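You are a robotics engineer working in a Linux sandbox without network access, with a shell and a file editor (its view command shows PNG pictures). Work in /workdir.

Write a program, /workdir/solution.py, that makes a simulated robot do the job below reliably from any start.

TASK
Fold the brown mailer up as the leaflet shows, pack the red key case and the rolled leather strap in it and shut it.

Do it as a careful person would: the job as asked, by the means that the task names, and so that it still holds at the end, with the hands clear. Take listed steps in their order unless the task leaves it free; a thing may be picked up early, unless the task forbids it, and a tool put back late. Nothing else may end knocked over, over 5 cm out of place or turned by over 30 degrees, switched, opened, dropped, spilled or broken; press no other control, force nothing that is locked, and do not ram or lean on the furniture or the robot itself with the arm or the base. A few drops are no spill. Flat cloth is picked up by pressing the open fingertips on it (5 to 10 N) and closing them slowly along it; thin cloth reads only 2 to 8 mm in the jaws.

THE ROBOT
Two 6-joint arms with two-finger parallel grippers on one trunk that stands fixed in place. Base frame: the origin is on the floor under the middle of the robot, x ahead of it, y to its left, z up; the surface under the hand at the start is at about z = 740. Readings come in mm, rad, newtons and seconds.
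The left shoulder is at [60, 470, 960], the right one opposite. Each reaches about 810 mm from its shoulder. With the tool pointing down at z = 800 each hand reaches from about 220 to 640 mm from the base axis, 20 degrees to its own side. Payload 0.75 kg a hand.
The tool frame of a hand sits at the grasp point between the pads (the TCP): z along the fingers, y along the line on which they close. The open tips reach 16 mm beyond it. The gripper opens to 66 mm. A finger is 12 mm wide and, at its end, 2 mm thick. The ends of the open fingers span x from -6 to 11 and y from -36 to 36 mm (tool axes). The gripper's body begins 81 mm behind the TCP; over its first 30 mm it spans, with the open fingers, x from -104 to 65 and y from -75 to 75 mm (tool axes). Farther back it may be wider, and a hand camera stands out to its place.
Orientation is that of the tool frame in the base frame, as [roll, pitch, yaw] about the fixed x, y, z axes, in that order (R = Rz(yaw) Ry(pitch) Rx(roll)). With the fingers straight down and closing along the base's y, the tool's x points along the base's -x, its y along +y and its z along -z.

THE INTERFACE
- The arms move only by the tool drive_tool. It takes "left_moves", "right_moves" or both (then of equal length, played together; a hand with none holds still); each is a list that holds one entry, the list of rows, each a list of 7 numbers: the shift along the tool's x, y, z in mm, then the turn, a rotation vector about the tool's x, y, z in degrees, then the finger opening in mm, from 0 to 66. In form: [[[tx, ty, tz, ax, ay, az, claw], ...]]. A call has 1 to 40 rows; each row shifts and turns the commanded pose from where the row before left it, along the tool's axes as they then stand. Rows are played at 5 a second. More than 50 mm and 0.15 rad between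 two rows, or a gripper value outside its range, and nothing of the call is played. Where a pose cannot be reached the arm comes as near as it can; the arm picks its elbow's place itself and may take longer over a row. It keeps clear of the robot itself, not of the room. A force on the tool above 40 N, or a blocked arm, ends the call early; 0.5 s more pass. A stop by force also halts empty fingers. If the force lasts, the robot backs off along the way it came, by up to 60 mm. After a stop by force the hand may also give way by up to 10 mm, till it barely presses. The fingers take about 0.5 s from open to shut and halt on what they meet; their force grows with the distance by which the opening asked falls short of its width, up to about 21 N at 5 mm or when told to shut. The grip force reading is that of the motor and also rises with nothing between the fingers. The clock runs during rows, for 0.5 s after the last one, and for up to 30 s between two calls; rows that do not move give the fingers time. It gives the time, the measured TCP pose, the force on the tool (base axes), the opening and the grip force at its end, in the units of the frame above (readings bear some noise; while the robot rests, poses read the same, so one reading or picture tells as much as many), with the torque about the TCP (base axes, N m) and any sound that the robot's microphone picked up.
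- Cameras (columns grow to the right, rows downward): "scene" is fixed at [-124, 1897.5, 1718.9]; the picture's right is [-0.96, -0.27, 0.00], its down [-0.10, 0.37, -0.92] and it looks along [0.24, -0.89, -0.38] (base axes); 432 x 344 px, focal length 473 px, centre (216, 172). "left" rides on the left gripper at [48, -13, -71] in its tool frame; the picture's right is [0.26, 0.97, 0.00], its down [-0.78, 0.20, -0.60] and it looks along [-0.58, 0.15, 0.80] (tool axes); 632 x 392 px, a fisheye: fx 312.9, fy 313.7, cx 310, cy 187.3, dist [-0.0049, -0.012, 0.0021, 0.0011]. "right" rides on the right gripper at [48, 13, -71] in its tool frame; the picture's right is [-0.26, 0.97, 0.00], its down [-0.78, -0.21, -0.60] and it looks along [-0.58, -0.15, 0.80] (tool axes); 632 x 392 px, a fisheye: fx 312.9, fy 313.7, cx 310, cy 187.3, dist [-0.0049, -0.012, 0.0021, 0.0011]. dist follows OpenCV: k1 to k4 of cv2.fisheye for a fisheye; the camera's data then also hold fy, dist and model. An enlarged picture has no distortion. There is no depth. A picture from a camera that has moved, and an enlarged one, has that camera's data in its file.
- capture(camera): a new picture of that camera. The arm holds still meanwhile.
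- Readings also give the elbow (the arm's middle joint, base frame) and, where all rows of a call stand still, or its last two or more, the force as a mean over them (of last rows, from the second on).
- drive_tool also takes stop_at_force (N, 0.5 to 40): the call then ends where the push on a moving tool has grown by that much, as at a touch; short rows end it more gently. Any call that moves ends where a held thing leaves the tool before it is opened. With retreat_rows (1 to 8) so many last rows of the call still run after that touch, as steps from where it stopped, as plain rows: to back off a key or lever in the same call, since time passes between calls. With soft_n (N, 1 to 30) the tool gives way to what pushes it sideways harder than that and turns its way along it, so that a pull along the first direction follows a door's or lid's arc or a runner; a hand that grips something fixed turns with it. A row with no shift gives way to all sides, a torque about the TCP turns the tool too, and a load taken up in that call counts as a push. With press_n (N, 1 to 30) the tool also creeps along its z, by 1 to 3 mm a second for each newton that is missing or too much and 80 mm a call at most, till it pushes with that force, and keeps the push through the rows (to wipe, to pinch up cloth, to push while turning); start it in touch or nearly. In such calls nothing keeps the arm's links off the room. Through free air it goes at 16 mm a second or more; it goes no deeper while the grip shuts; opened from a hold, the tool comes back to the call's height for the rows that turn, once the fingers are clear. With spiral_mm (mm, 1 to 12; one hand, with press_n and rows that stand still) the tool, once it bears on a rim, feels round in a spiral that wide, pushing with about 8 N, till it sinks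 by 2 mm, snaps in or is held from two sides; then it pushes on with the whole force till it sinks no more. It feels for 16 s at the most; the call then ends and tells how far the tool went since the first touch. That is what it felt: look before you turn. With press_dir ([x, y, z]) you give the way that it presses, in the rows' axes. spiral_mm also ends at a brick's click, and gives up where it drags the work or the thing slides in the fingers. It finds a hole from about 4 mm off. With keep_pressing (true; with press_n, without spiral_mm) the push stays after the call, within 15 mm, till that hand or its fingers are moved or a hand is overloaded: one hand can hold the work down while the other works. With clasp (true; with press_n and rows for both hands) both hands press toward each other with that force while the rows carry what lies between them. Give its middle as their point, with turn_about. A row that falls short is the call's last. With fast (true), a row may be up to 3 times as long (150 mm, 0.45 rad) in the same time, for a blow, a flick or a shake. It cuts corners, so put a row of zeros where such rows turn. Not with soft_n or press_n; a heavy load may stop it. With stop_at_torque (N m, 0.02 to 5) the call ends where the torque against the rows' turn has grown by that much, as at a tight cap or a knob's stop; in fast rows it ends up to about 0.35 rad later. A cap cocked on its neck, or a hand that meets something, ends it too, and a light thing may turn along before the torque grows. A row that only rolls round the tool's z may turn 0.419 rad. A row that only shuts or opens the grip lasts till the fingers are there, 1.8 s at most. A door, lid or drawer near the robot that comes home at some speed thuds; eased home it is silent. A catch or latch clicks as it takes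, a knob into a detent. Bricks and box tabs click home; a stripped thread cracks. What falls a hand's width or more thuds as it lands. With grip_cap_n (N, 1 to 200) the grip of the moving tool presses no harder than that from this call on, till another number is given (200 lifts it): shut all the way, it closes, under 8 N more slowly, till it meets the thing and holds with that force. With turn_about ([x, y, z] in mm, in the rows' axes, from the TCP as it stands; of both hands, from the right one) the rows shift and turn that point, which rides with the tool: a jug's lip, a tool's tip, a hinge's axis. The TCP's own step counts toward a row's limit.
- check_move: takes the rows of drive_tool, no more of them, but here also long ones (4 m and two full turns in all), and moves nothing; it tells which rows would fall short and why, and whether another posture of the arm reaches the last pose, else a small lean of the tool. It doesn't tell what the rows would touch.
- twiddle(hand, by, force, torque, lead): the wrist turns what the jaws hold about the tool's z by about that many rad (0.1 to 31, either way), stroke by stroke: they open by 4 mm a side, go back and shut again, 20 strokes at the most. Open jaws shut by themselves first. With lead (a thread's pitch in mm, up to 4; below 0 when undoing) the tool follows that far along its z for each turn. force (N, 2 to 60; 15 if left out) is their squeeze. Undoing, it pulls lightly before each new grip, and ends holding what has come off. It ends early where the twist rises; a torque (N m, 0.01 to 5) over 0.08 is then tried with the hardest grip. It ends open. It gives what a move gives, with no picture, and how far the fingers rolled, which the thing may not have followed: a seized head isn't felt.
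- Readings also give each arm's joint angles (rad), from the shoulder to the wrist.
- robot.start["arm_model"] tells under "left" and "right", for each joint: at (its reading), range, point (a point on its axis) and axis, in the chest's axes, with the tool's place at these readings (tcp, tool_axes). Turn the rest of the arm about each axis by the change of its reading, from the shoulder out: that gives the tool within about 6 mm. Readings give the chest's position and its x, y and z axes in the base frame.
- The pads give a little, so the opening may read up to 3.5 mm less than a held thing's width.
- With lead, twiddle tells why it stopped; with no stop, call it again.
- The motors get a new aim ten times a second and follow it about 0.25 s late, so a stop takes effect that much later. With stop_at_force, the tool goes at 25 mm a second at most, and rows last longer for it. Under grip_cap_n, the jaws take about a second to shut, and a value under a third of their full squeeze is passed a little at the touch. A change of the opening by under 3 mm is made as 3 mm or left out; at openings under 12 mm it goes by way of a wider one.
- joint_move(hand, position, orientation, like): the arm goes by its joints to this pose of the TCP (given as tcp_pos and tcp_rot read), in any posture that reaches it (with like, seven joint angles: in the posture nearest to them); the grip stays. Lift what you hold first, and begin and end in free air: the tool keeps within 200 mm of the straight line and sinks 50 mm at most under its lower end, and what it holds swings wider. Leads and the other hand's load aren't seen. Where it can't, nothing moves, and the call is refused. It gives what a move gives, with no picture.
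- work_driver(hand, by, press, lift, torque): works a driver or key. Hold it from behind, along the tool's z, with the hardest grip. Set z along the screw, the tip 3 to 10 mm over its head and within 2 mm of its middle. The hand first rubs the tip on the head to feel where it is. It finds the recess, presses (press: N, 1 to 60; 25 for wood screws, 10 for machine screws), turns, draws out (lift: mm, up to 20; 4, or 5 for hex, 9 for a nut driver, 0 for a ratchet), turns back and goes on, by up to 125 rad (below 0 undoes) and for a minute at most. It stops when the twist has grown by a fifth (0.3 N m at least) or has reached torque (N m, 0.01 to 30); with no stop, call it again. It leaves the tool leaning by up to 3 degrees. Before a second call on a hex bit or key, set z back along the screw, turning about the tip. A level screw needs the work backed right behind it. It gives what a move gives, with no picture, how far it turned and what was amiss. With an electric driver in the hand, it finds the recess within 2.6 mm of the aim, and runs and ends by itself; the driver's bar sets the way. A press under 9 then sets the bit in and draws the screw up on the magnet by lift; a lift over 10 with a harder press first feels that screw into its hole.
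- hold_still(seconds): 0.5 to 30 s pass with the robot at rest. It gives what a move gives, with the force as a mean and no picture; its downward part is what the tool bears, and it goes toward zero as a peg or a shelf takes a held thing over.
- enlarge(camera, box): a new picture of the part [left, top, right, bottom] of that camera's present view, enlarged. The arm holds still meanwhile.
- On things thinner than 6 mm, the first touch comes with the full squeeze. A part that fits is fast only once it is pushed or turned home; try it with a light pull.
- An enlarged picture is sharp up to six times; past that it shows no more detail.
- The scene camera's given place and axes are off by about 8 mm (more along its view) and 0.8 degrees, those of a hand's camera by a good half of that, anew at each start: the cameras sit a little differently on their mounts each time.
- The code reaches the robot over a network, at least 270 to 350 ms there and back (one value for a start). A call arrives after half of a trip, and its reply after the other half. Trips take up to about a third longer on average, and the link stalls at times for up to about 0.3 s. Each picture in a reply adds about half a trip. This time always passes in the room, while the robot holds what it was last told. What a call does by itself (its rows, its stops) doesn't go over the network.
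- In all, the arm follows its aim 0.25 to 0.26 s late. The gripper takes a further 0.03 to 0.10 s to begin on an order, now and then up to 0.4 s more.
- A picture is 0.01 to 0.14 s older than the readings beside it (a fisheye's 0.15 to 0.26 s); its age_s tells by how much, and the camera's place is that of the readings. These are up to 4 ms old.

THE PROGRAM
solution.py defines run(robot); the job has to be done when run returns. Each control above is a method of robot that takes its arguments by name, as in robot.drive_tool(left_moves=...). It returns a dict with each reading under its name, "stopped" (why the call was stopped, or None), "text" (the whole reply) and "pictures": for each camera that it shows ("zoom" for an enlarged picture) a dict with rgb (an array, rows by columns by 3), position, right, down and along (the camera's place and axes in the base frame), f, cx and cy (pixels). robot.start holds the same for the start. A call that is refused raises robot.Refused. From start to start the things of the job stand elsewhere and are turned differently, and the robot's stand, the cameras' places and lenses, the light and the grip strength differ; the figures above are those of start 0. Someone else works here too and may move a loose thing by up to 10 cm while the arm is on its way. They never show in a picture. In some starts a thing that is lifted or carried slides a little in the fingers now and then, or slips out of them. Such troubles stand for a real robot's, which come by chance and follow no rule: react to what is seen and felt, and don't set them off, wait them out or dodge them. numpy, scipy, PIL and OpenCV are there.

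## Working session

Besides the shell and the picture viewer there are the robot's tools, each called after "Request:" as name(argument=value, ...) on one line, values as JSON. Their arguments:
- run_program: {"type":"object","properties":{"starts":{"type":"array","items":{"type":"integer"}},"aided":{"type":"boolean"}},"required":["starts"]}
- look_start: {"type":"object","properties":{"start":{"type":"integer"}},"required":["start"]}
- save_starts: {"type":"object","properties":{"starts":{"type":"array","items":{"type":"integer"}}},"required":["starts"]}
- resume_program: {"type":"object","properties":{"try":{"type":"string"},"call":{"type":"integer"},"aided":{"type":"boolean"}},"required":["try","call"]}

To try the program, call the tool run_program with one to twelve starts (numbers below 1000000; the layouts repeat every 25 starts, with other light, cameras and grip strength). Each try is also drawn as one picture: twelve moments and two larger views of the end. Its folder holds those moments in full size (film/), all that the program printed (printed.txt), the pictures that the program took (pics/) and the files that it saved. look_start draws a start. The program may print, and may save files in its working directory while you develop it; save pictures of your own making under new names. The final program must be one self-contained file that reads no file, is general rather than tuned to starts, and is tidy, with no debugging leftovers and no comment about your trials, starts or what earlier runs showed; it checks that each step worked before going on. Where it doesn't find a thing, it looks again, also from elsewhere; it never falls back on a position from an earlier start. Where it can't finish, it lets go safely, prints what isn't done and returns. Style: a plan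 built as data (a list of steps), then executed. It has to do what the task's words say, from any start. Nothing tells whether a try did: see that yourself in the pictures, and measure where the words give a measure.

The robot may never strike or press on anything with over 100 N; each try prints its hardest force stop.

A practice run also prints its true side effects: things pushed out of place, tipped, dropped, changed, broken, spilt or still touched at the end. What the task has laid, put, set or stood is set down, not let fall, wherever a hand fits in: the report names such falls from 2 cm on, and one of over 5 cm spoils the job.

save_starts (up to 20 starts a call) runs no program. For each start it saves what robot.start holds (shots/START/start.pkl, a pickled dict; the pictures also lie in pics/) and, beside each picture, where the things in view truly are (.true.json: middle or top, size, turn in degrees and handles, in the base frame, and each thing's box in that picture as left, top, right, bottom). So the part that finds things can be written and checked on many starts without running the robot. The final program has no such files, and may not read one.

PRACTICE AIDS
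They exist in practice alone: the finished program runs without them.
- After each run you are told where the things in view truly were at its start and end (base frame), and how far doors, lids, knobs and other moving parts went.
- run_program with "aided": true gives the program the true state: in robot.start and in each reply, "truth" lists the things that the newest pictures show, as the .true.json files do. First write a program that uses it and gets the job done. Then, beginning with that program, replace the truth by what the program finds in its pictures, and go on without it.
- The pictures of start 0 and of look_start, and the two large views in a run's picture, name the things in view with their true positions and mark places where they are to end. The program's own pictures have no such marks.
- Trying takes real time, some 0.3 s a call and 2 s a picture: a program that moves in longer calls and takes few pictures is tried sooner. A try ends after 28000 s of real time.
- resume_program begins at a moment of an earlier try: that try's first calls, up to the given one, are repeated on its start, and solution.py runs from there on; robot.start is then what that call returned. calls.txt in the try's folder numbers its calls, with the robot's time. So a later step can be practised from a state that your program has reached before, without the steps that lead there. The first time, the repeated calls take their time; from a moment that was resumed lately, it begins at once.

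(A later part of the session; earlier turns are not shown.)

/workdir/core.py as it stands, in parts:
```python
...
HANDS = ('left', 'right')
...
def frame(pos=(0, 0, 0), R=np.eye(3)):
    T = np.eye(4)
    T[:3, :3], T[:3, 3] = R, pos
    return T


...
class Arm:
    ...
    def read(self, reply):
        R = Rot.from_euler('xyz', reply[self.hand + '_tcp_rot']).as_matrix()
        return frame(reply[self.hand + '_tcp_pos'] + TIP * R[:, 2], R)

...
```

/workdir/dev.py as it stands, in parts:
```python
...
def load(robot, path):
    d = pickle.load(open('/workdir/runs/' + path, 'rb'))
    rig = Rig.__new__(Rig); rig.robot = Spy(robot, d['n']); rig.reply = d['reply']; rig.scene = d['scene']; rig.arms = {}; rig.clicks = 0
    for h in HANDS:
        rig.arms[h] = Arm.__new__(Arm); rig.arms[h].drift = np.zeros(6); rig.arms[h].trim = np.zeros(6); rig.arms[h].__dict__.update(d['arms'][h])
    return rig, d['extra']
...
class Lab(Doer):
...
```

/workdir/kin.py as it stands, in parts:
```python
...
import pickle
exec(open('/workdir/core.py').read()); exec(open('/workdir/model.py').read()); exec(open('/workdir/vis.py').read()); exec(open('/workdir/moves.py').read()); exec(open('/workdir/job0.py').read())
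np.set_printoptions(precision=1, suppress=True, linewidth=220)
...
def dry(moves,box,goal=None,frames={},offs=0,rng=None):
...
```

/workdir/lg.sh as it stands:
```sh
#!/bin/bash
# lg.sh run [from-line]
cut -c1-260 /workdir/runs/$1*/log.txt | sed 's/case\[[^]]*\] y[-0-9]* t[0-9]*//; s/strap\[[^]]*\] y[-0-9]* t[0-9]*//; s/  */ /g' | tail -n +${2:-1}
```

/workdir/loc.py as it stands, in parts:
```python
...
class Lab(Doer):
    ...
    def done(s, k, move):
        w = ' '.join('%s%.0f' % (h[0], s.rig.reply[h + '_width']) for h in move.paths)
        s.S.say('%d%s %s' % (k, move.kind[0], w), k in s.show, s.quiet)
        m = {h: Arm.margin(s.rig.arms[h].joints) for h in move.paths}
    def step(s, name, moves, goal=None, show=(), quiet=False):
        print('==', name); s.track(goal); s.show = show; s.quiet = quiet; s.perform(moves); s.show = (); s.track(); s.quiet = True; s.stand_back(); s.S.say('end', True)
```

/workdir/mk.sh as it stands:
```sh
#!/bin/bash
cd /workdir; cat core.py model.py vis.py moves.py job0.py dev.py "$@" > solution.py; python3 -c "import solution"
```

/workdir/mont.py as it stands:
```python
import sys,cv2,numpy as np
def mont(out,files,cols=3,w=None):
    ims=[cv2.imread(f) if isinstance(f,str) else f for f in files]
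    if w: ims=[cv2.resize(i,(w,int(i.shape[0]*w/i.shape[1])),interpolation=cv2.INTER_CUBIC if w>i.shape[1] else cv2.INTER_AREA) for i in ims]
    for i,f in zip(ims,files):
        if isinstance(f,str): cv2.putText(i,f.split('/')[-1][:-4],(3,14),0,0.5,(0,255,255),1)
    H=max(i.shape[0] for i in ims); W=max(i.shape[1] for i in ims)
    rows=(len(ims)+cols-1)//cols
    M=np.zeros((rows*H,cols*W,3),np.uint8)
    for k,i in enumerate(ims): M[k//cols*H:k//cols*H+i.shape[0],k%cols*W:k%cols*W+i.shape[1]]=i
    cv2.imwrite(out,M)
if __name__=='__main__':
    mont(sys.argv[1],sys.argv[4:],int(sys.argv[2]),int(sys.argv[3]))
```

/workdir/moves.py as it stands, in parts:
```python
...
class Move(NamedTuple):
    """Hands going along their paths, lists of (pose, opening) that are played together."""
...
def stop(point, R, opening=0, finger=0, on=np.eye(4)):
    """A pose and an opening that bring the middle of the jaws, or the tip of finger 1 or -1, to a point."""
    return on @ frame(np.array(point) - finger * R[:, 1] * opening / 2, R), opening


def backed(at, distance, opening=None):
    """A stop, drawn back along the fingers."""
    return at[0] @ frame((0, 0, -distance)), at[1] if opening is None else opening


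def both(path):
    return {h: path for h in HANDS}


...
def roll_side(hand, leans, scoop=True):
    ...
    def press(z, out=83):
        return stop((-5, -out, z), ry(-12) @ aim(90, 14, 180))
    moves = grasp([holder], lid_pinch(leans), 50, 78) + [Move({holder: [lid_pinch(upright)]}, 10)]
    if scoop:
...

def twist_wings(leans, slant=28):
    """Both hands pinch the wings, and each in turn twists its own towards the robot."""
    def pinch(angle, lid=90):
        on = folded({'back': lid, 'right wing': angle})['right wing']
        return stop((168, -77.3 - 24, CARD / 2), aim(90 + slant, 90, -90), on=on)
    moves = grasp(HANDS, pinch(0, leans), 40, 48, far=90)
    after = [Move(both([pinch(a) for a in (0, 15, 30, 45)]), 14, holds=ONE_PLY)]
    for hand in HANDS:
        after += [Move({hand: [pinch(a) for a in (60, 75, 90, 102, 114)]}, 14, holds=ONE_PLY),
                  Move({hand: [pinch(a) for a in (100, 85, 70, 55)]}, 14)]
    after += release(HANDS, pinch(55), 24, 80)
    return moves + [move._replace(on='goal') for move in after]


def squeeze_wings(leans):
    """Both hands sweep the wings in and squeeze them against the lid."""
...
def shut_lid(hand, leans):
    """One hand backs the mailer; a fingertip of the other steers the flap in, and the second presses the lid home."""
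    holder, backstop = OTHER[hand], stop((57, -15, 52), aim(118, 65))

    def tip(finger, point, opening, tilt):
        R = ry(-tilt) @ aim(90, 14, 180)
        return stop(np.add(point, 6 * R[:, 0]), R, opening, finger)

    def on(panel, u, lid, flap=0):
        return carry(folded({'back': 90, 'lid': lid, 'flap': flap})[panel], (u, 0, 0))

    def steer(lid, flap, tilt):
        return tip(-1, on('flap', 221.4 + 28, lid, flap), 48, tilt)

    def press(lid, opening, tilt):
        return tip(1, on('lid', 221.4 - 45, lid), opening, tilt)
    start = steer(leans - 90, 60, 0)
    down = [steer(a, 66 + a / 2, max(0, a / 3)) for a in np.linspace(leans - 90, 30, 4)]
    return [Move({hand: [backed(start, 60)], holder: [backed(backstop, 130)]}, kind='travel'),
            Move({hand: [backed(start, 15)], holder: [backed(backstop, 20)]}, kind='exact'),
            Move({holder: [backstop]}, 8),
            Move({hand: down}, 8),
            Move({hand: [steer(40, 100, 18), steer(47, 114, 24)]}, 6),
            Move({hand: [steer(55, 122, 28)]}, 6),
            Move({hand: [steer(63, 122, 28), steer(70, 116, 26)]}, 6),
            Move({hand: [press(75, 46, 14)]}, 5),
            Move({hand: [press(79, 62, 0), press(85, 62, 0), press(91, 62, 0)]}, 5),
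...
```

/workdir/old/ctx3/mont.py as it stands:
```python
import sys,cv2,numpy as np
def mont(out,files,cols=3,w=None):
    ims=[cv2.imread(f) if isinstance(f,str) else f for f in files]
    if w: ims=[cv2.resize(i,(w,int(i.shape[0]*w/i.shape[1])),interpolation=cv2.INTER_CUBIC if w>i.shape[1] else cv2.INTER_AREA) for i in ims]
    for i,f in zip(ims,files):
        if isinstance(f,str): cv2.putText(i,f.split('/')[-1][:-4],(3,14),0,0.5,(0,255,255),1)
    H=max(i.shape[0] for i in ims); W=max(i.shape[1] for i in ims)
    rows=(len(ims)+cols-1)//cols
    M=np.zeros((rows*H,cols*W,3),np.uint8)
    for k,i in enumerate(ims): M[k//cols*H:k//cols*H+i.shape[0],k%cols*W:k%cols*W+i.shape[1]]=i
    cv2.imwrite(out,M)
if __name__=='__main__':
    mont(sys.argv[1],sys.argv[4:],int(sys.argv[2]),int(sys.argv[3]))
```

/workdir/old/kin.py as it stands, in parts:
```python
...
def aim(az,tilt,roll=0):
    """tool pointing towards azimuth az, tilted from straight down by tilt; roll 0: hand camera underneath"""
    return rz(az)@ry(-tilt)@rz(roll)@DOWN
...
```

```bash
cd /workdir && sed -i 's/def twist_wings(leans, slant=28)/def twist_wings(leans)/; s/aim(90 + slant, 90, -90)/aim(112, 90, -90)/' moves.py && cat > k1.py <<'E'
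exec(open('kin.py').read())
src=open('moves.py').read()
for side,bs in ((14,'aim(118, 65)'),(18,'aim(115, 62)'),(22,'aim(112, 65)'),(22,'aim(118, 58)')):
  exec(src.replace('aim(90, 14, 180)\n        return stop(np.add','aim(90, %d, 180)\n        return stop(np.add'%side).replace('aim(118, 65)',bs))
  for x,y in ((370,-25),(385,-25),(370,-10)):
    t,R=dry(shut_lid('right',88),frame((x,y,740)))
    print(side,bs,x,y,[(h,round(min(r[3] for r in R if r[1]==h))) for h in HANDS],t)
E
python3 k1.py
```

```text
14 aim(118, 65) 370 -25 [('left', 4), ('right', -1)] margin -1@6r[ 64  40  35 -33  34 175] pitch 32@6r step 4@5r
14 aim(118, 65) 385 -25 [('left', 1), ('right', 2)] margin 0@2l[-33  78  28 -70  75 114] pitch 32@6r step 4@5r
14 aim(118, 65) 370 -10 [('left', 6), ('right', 0)] margin 0@6r[ 65  42  33 -32  35 174] pitch 34@6r step 4@5r
18 aim(115, 62) 370 -25 [('left', 7), ('right', -1)] margin -1@6r[ 63  39  37 -34  27 175] pitch 26@6r step 5@7r
18 aim(115, 62) 385 -25 [('left', 5), ('right', 2)] margin 2@6r[ 61  40  36 -32  27 172] pitch 26@6r step 5@7r
18 aim(115, 62) 370 -10 [('left', 9), ('right', -1)] margin 0@6r[ 64  41  35 -33  29 175] pitch 28@6r step 4@7r
22 aim(112, 65) 370 -25 [('left', 8), ('right', -1)] margin -1@6r[ 62  38  39 -35  21 175] pitch 20@6r step 6@7r
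22 aim(112, 65) 385 -25 [('left', 6), ('right', 3)] margin 3@6r[ 60  39  38 -32  21 171] pitch 20@6r step 6@7r
22 aim(112, 65) 370 -10 [('left', 9), ('right', -1)] margin 0@6r[ 63  39  37 -33  23 175] pitch 22@6r step 6@7r
22 aim(118, 58) 370 -25 [('left', 7), ('right', -1)] margin -1@6r[ 62  38  39 -35  21 175] pitch 20@6r step 6@7r
22 aim(118, 58) 385 -25 [('left', 4), ('right', 3)] margin 3@6r[ 60  39  38 -32  21 171] pitch 20@6r step 6@7r
22 aim(118, 58) 370 -10 [('left', 8), ('right', -1)] margin 0@6r[ 63  39  37 -33  23 175] pitch 22@6r step 6@7r
```

```bash
cd /workdir && cat > k1.py <<'E'
exec(open('kin.py').read())
src=open('moves.py').read()
for sp,bs in ((168,'aim(108, 62)'),(192,'aim(112, 55)')):
  exec(src.replace('aim(90, 14, 180)\n        return stop(np.add','aim(90, 14, %d)\n        return stop(np.add'%sp).replace('aim(118, 65)',bs))
  for x,y in ((370,-25),(385,-25),(400,-25)):
    t,R=dry(shut_lid('right',88),frame((x,y,740)))
    print(sp,bs,x,y,[(h,round(min(r[3] for r in R if r[1]==h))) for h in HANDS],t)
E
python3 k1.py
```

```text
168 aim(108, 62) 370 -25 [('left', 11), ('right', -13)] margin -13@6r[ 64  40  36 -34  33 187] pitch 31@6r step 5@5r
168 aim(108, 62) 385 -25 [('left', 9), ('right', -10)] margin -10@6r[ 62  41  35 -32  33 184] pitch 32@6r step 4@5r
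168 aim(108, 62) 400 -25 [('left', 7), ('right', -7)] margin -7@6r[ 60  42  34 -30  33 181] pitch 32@6r step 4@5r
192 aim(112, 55) 370 -25 [('left', 11), ('right', 11)] margin 10@6r pitch 33@6r step 4@7r
192 aim(112, 55) 385 -25 [('left', 9), ('right', 7)] margin 7@0r[ 45  55 -12  10  92 125] pitch 33@6r step 4@7r
192 aim(112, 55) 400 -25 [('left', 6), ('right', -6)] margin -5@0r[ 44  62 -18  10  98 125] pitch 33@6r step 4@7r
```

```bash
cd /workdir && python3 - <<'E'
s=open('moves.py').read()
s=s.replace('aim(90, 14, 180)\n        return stop(np.add','aim(90, 14, 190)\n        return stop(np.add').replace('aim(118, 65)','aim(112, 60)').replace("Move({hand: [backed(start, 60)]","Move({hand: [backed(start, 45)]")
open('moves.py','w').write(s)
E
cat > r1.py <<'E'
def run(robot):
    rig,ex=load(robot,'049_start13/st_flap.pkl'); L=Lab(rig,ex['G'])
    try:
        L.step('twist',twist_wings(89),frame((378,-25,740)))
        L.step('squeeze',squeeze_wings(89))
        L.step('shut',shut_lid('right',89),show=(3,4,5,6,7,8,9,11))
    except Trouble as e: print('TROUBLE',e); L.show=(0,); L.done(0,Move(both([])))
E
./mk.sh r1.py
```

```text
(no output)
```

Request:
resume_program(try="049_start13", call=354, aided=true)

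```text
start 13: the program ran to its end; ended at 887 s after 62 calls; force stops 0; side effects: none; picture: runs/052_start13/film.png
truly, at the start (base frame, mm): brown mailer middle [320.0, -93.0, 741.0], turned -85.0 degrees; red key case middle [383.0, -435.0, 748.0], turned 19.0 degrees; brown mailer inside top [324.0, -93.0, 743.0], turned -85.0 degrees; rolled leather strap middle [370.0, 283.0, 751.0], turned -90.0 degrees; brown mailer right inner wall middle [337.0, -281.0, 741.0], turned to 0.0 degrees (shut 90.0, open 0.0); brown mailer right wall top middle [334.0, -247.0, 741.0], turned to 0.0 degrees (shut 90.0, open 0.0); brown mailer right outer wall middle [331.0, -213.0, 741.0], turned to -0.0 degrees (shut 90.0, open 0.0); brown mailer right back ear middle [414.0, -193.0, 741.0], turned to 0.0 degrees (shut 90.0, open 0.0); brown mailer left back ear middle [393.0, 23.0, 741.0], turned to 0.0 degrees (shut 90.0, open 0.0); brown mailer left outer wall middle [308.0, 26.0, 741.0], turned to -0.0 degrees (shut 90.0, open 0.0); brown mailer left wall top middle [305.0, 61.0, 741.0], turned to 0.0 degrees (shut 90.0, open 0.0); brown mailer right front ear middle [246.0, -209.0, 741.0], turned to -0.0 degrees (shut 90.0, open 0.0); brown mailer left inner wall middle [302.0, 95.0, 741.0], turned to 0.0 degrees (shut 90.0, open 0.0); brown mailer left lid wing middle [479.0, 23.0, 741.0], turned to 0.0 degrees (shut 90.0, open 0.0); brown mailer back wall middle [405.0, -85.0, 741.0], turned to -0.0 degrees (shut 90.0, open 0.0); brown mailer left front ear middle [226.0, 7.0, 741.0], turned to -0.0 degrees (shut 90.0, open 0.0)
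truly, at the end (base frame, mm): brown mailer left wall top middle [379.0, 65.0, 805.0], turned to 80.7 degrees (shut 90.0, open 0.0); brown mailer right wall top middle [387.0, -106.0, 805.0], turned to 83.5 degrees (shut 90.0, open 0.0); brown mailer left outer wall middle [379.0, 68.0, 773.0], turned to 89.6 degrees (shut 90.0, open 0.0); brown mailer right outer wall middle [387.0, -109.0, 773.0], turned to 89.6 degrees (shut 90.0, open 0.0); brown mailer left lid wing middle [381.0, 55.0, 779.0], turned to 93.3 degrees (shut 90.0, open 0.0); brown mailer left inner wall middle [379.0, 61.0, 775.0], turned to 98.5 degrees (shut 90.0, open 0.0); brown mailer right lid wing middle [387.0, -96.0, 779.0], turned to 93.8 degrees (shut 90.0, open 0.0); brown mailer right inner wall middle [386.0, -102.0, 774.0], turned to 95.8 degrees (shut 90.0, open 0.0); brown mailer lid middle [383.0, -21.0, 802.0], turned to 91.2 degrees (shut 90.0, open 0.0); brown mailer front wall middle [328.0, -23.0, 773.0], turned to 89.3 degrees (shut 90.0, open 0.0); brown mailer back wall middle [436.0, -18.0, 773.0], turned to 91.1 degrees (shut 90.0, open 0.0)
truly, parts that move: brown mailer right inner wall turns from 90 (shut) to 0 (open) degrees: 0 at the start, 0 to 95.8 on the way, 95.8 at the end; brown mailer right wall top turns from 90 (shut) to 0 (open) degrees: 0 at the start, 0 to 83.5 on the way, 83.5 at the end; brown mailer right outer wall turns from 90 (shut) to 0 (open) degrees: -0 at the start, -0 to 89.6 on the way, 89.6 at the end; brown mailer right back ear turns from 90 (shut) to 0 (open) degrees: 0 at the start, 0 to 89.5 on the way, 89.5 at the end; brown mailer left back ear turns from 90 (shut) to 0 (open) degrees: 0 at the start, 0 to 0 on the way, 0 at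 the end; brown mailer left outer wall turns from 90 (shut) to 0 (open) degrees: -0 at the start, -0 to 89.6 on the way, 89.6 at the end; brown mailer left wall top turns from 90 (shut) to 0 (open) degrees: 0 at the start, 0 to 80.7 on the way, 80.7 at the end; brown mailer right front ear turns from 90 (shut) to 0 (open) degrees: -0 at the start, -0 to 89.5 on the way, 89.5 at the end
saved twist at call 377
saved squeeze at call 390
saved shut at call 416
```

```bash
cd /workdir && ./lg.sh 052; python3 mont.py pics/m.png 4 400 runs/052_start13/pics/*_zoom.png
```

```text
[357 772s] twist 0t box(429 -28 0)y0t0 Linner=99 Lwing=-1 Louter=90 Ltop=81 Rinner=96 Router=90 Rtop=84 flap=62 lid~89 |l e(1 1 0) F(-8 1 2) w39.6 |r e(-3 -3 -10) F(-8 -1 1) w40.0
[360 776s] twist 1e box(429 -28 0)y0t0 |l e(0 -1 1) F(4 -2 -1) w39.6 |r e(1 0 0) F(-3 -1 -4) w40.0
[361 778s] twist 2p box(429 -28 0)y0t0 |l e(-1 1 1) F(-7 4 4) w39.6 |r e(1 2 -3) F(-6 -2 3) w40.0
[362 780s] twist 3p box(430 -28 1)y1t0 |l e(0 1 1) F(-6 2 3) w2.0 |r e(1 2 -2) F(-7 -3 3) w2.0
[363 784s] twist 4p box(379 -24 1)y-1t0 Lwing=45 Rwing=43 |l e(1 0 1) F(3 -3 -4) w2.0 |r e(-1 1 -2) F(5 5 -1) w2.0
[364 788s] twist 5p box(377 -24 0)y-1t0 Lwing=114 |l e(-2 0 1) F(-3 10 3) w2.0
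[365 792s] twist 6p box(379 -23 1)y-2t0 Lwing=58 Rwing=41 |l e(1 1 1) F(3 -8 -7) w2.0
[366 796s] twist 7p box(380 -22 1)y-2t0 Rwing=110 |r e(-3 2 -3) F(-3 -9 3) w2.0
[367 799s] twist 8p box(379 -24 1)y-2t0 Rwing=53 |r e(-2 1 -2) F(4 6 -3) w2.0
[368 802s] twist 9p box(380 -23 0)y-1t0 Lwing=56 |l e(1 1 1) F(2 -5 -3) w24.0 |r e(0 -2 -3) F(3 6 -6) w24.0
[369 803s] twist 10p box(380 -23 0)y-1t0 |l e(2 3 0) F(3 -6 -7) w24.0 |r e(1 0 -1) F(4 5 -8) w24.0
[375 812s] twist_end 0t box(380 -23 0)y-1t0 RbackE=90 back~91 |l e(3 1 1) F(-5 4 -1) w65.6 |r e(0 0 0) F(-6 -4 -2) w65.6
[378 818s] squeeze 0t box(380 -23 0)y-1t0 |l e(3 4 -2) F(-6 2 4) w43.6 |r e(3 0 -2) F(-6 -1 4) w43.6
[382 823s] squeeze 1e box(380 -23 0)y-1t0 |l e(1 1 0) F(2 -1 3) w43.6 |r e(0 0 -1) F(6 3 -7) w43.6
[383 827s] squeeze 2p box(387 -19 0)y-1t0 Lwing=153 Rwing=143 |l e(5 6 -1) F(-5 6 4) w14.4 |r e(6 -5 0) F(-7 -7 3) w13.2
[384 829s] squeeze 3p box(385 -17 1)y-2t1 Lwing=172 Rwing=172 |l e(6 5 -1) F(-4 6 5) w6.0 |r e(5 -5 0) F(-7 -6 5) w3.6
[385 832s] squeeze 4p box(384 -15 0)y0t0 Lwing=94 Rwing=94 |l e(-1 1 0) F(7 -4 -8) w34.4 |r e(1 -1 -2) F(7 4 -8) w35.2
[386 834s] squeeze 5p box(384 -15 0)y0t0 |l e(1 1 -2) F(7 -2 -7) w34.4 |r e(2 -2 -1) F(7 1 -8) w35.2
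[388 837s] squeeze_end 0t box(384 -15 0)y0t0 RfrontE=90 front~89 |l e(0 0 1) F(6 -6 -1) w65.6 |r e(0 1 3) F(7 6 -1) w66.0
[391 846s] shut 0t box(384 -15 0)y0t0 |r e(0 -1 -1) F(-14 -13 -6) w48.0 |l e(1 1 -1) F(-10 4 2) w0.0
[393 849s] shut 1e box(383 -16 0)y0t0 |r e(1 1 0) F(-12 -14 -4) w48.0 |l e(1 -1 0) F(-10 6 4) w0.0
[394 851s] shut 2p box(381 -16 0)y1t0 lid~91 |l e(2 1 0) F(-8 6 4) w0.0
[396 854s] shut 3p box(381 -16 1)y1t0 lid=14 flap=93 lid~106 |r e(5 0 6) F(9 10 2) w48.4
[398 857s] shut 4p box(381 -16 0)y1t0 lid=29 flap=113 lid~121 |r e(1 3 8) F(5 8 1) w48.4
[400 859s] shut 5p box(381 -16 0)y1t0 lid=37 flap=118 lid~128 |r e(0 4 5) F(0 2 7) w48.8
[402 862s] shut 6p box(384 -16 0)y2t0 lid=60 flap=111 lid~151 |r e(-2 4 3) F(-2 0 6) w47.6
[404 865s] shut 7p box(386 -18 0)y2t0 lid=70 flap=104 lid~161 |r e(-1 7 5) F(-5 -6 5) w44.8
[406 869s] shut 8p box(383 -20 0)y3t0 lid=86 flap=94 lid~177 |r e(2 3 4) F(0 0 6) w62.0
[408 871s] shut 9p box(383 -21 0)y3t0 |r e(0 2 0) F(0 -1 -6) w62.0
[409 873s] shut 10p box(383 -21 0)y3t0 |r e(0 2 1) F(1 0 4) w0.0
[411 874s] shut 11p box(383 -21 0)y3t0 lid=91 flap=88 lid~-178 |r e(0 2 3) F(0 0 5) w0.0
[412 878s] shut 12p box(383 -21 0)y3t0 |r e(0 1 1) F(8 9 -1) w0.0 |l e(2 3 -3) F(11 -5 -4) w0.0
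[414 885s] shut_end 0t box(383 -21 0)y3t0 |l e(1 0 2) F(6 -7 -2) w66.0 |r e(1 2 3) F(7 4 0) w66.0
```

View /workdir/pics/m.png

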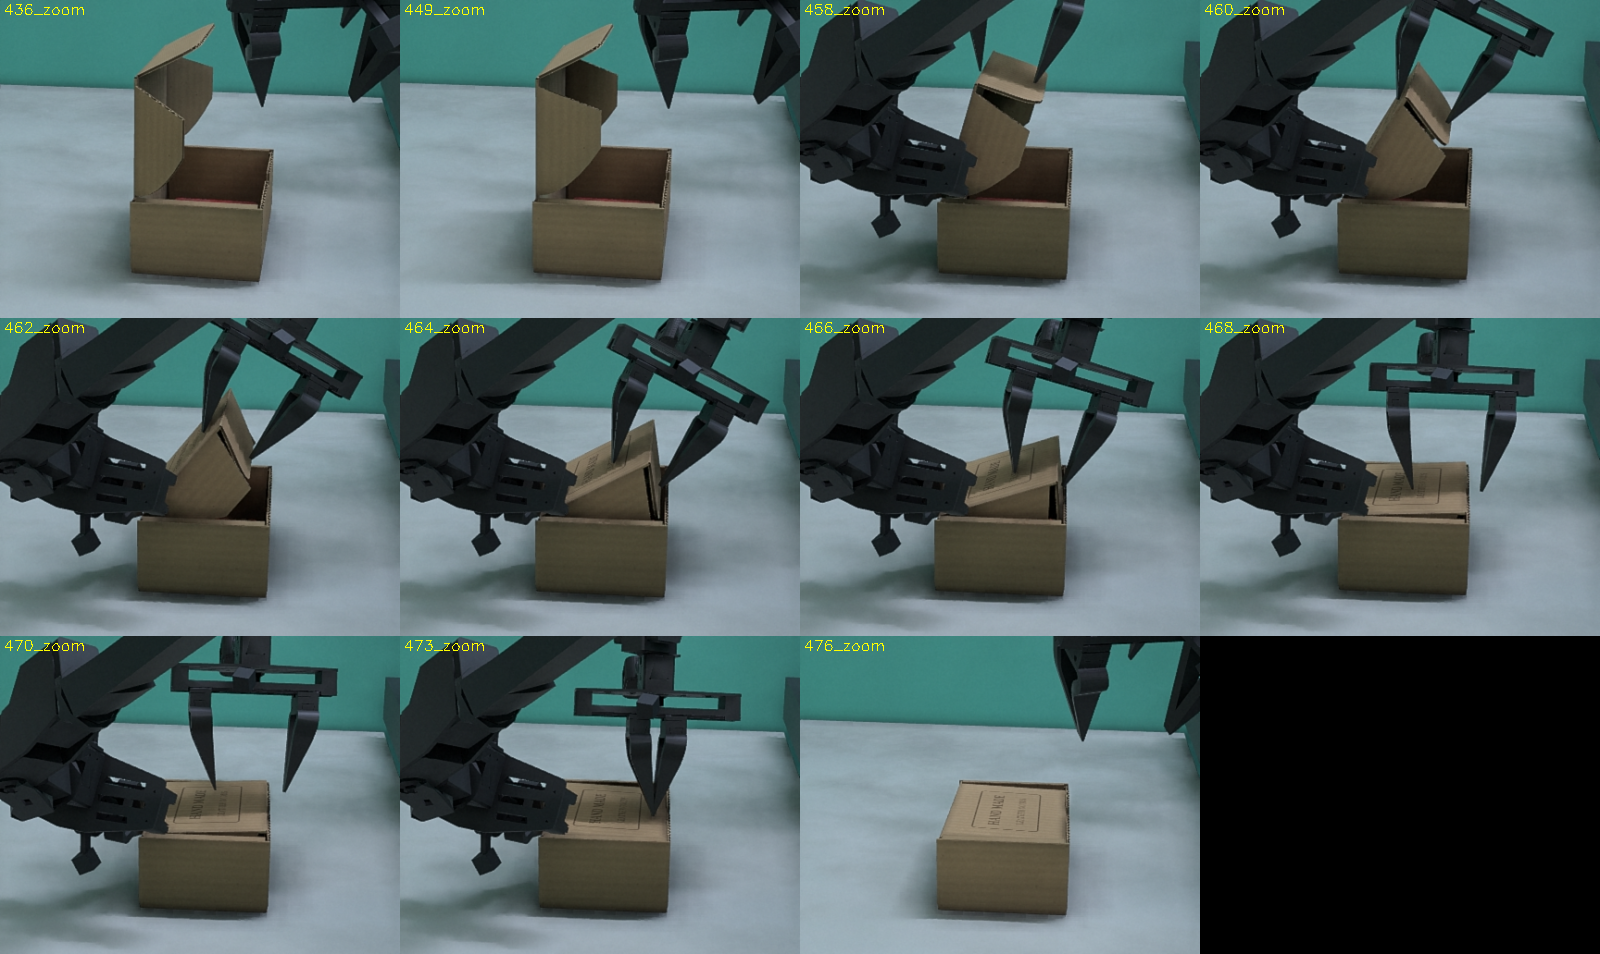

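```bash
cd /workdir; ls runs/052_start13/pics | grep -v zoom | grep png | tr '\n' ' '; python3 mont.py pics/m2.png 2 632 $(ls runs/052_start13/pics/*_left.png runs/052_start13/pics/*_right.png | sort | tail -6)
```

```text
414_right.png 437_left.png 438_right.png 450_left.png 451_right.png 477_left.png 478_right.png 
```

View /workdir/pics/m2.png

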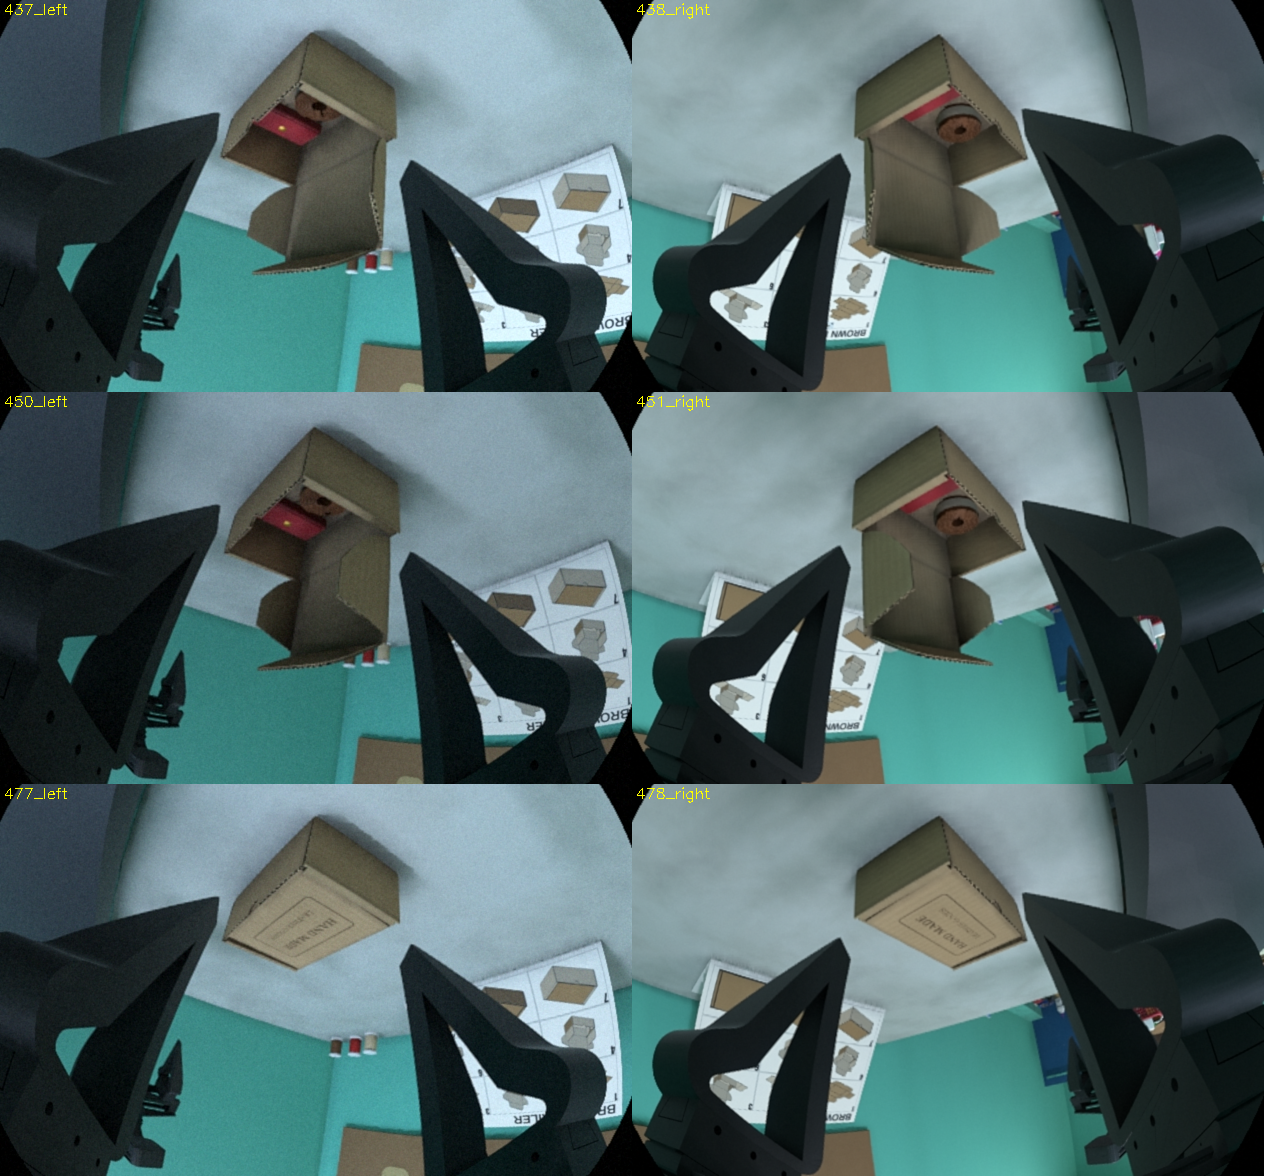

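```bash
cd /workdir && cp moves.py old/moves_052.py && grep -n "def run" -B26 -A32 runs/017_start13/solution.py | tail -48 | cut -c1-220; cat runs/017_start13/printed.txt | cut -c1-200 | tail -12; grep -n "shift\|420" old/ctx3/x1.py | cut -c1-220 | head
```

```text
474-def truebox(rig, box0=None, first=None):
475-    """box pose from truth, in the calibrated gauge"""
476-    T = tbox(rig); m = T['brown mailer']
477-    ax = [np.array(t['axis']) * (1 if 'left' in k else -1) for k, t in T.items() if k.endswith('outer wall')]
478-    yaw = m['yaw'] + 90
479-    return frame([*m['centre'][:2], 740], rz(yaw))
480-class Lab:
481-    """experiment helper: poses in the box frame, box tracked from truth"""
482-    def __init__(s, rig, box, G=None):
483-        s.rig, s.box = rig, box
484-        s.G = G if G is not None else frame(box[:3, 3] - truebox(rig)[:3, 3])
485-    def P(s, p, R, w=0, finger=0):
486-        R = s.box[:3, :3] @ R
487-        return (frame(carry(s.box, p) - finger * R[:, 1] * w / 2, R), w)
488-    def track(s): s.box = s.G @ truebox(s.rig)
489-    def show(s, tag, hands=(), pic=None, half=150):
490-        if pic is not None: snap(s.rig, carry(s.box, pic), half)
491-        tell(s.rig, tag, s.box, hands)
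492-    def go(s, step=25, settle=1, **paths): s.rig.follow(paths, step=step, settle=settle)
493-def cs(a): return np.cos(np.radians(a))
494-def sn(a): return np.sin(np.radians(a))
495:def run(robot):
496-    rig=fresh(robot); box,_=survey(rig); snap(rig)
497-    L=Lab(rig,box); P=L.P; print('G',L.G[:3,3],heading(box),heading(truebox(rig)))
498-    R=aim(0,0,0)
499-    L.go(right=[P((0,0,60),R,66),P((0,0,12),R,66)],step=40); L.show('hover',['right']); rig.true_up('right'); L.show('hover',['right'])
500-    L.go(right=[P((0,0,-1),R,66)],step=6); L.show('down',['right'])
501-    L.box=L.G@frame((375,-25,740))
502-    L.go(right=[P((0,0,-1),R,66)],step=8); L.show('dragged',['right'])
503-    L.go(right=[P((0,0,40),R,66)],step=10); L.show('up',['right'],(0,0,0),250)
504-    L.track(); save(rig,'drag',box=L.box,G=L.G)
505-    RL=aim(-70,20,0); RR=aim(0,10,90)
506-    L.go(left=[P((30,70,60),RL),P((35,62,12),RL)],right=[P((-127,-50,40),RR,66,1),P((-127,-50,8),RR,66,1)],step=30); rig.true_up(*HANDS)
507-    L.go(left=[P((35,64,-1),RL)],right=[P((-124,-50,0.5),RR,66,1)],step=6); L.show('hold',HANDS)
508-    arc=lambda r,angs,R=RR,w=66,f=1:[P((-54-r*cs(a),-50,1+r*sn(a)),R,w,f) for a in angs]
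509-    L.go(right=arc(59,[0]),step=3); L.show('pin',['right'])
510-    for a in (10,20,30,40,50):
511-        L.go(right=arc(59,[a-5,a]),step=5); L.show('lift %d'%a,['right'])
512-    L.go(right=arc(75,[50]),step=8); L.show('rel',['right'],(-60,0,20))
513-    RC=aim(30,10,0)
514-    L.go(right=[P((-125,-50,60),RC),P((-122,-50,6),RC)],step=15)
515-    last=10
516-    for a in (60,90,120,140,160,170):
517-        L.go(right=arc(50,range(last,a+1,10),RC,0,0),step=10); L.show('push %d'%a,['right']); last=a
518-    L.show('max',HANDS,(-60,0,20))
519-    L.go(right=arc(50,range(160,50,-10),RC,0,0),step=15); L.show('rel',['right'],(-60,0,20))
520-    rig.robot.hold_still(seconds=10); L.go(right=[P((-100,-150,120),RC)],left=[P((30,150,120),RL)]); L.show('10s',[],(0,0,20),250)
521-    save(rig,'front',box=L.box,G=L.G)
  File "<frozen runpy>", line 88, in _run_code
  File "solution.py", line 514, in run
    L.go(right=[P((-125,-50,60),RC),P((-122,-50,6),RC)],step=15)
    ~~~~^^^^^^^^^^^^^^^^^^^^^^^^^^^^^^^^^^^^^^^^^^^^^^^^^^^^^^^^
  File "solution.py", line 492, in go
    def go(s, step=25, settle=1, **paths): s.rig.follow(paths, step=step, settle=settle)
                                           ~~~~~~~~~~~~^^^^^^^^^^^^^^^^^^^^^^^^^^^^^^^^^
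  File "solution.py", line 207, in follow
    raise Trouble('the arm was stopped: %s' % (self.reply['stopped'] or 'out of reach'))
<run_path>.Trouble: the arm was stopped: out of reach
16:def pinch(L,h,wall,th,ph,w=0,out=0,lead=0,r=44,s=16,psi=22,sp=90,shift=(0,0,0)):
18:    on=lambda t:frame(shift)@folded({wall:t,'right %s ear'%wall:ph})['right %s ear'%wall]
```

```bash
cd /workdir && ls && wc -l *.py && cat mk.sh lg.sh
```

```text
core.py
dev.py
job0.py
k1.py
k2.py
kin.py
l1.py
l2.py
lg.sh
loc.py
mk.sh
model.py
mont.py
moves.py
old
pics
r1.py
r2.py
runs
shots
solution.py
start0
t_j.py
vis.py
x1.py
   332 core.py
    86 dev.py
    46 job0.py
     7 k1.py
     5 k2.py
    31 kin.py
    10 l1.py
     5 l2.py
   167 loc.py
    42 model.py
    13 mont.py
   297 moves.py
     7 r1.py
     7 r2.py
  1006 solution.py
    17 t_j.py
   196 vis.py
    91 x1.py
  2365 total
#!/bin/bash
cd /workdir; cat core.py model.py vis.py moves.py job0.py dev.py "$@" > solution.py; python3 -c "import solution"
#!/bin/bash
# lg.sh run [from-line]
cut -c1-260 /workdir/runs/$1*/log.txt | sed 's/case\[[^]]*\] y[-0-9]* t[0-9]*//; s/strap\[[^]]*\] y[-0-9]* t[0-9]*//; s/  */ /g' | tail -n +${2:-1}
```

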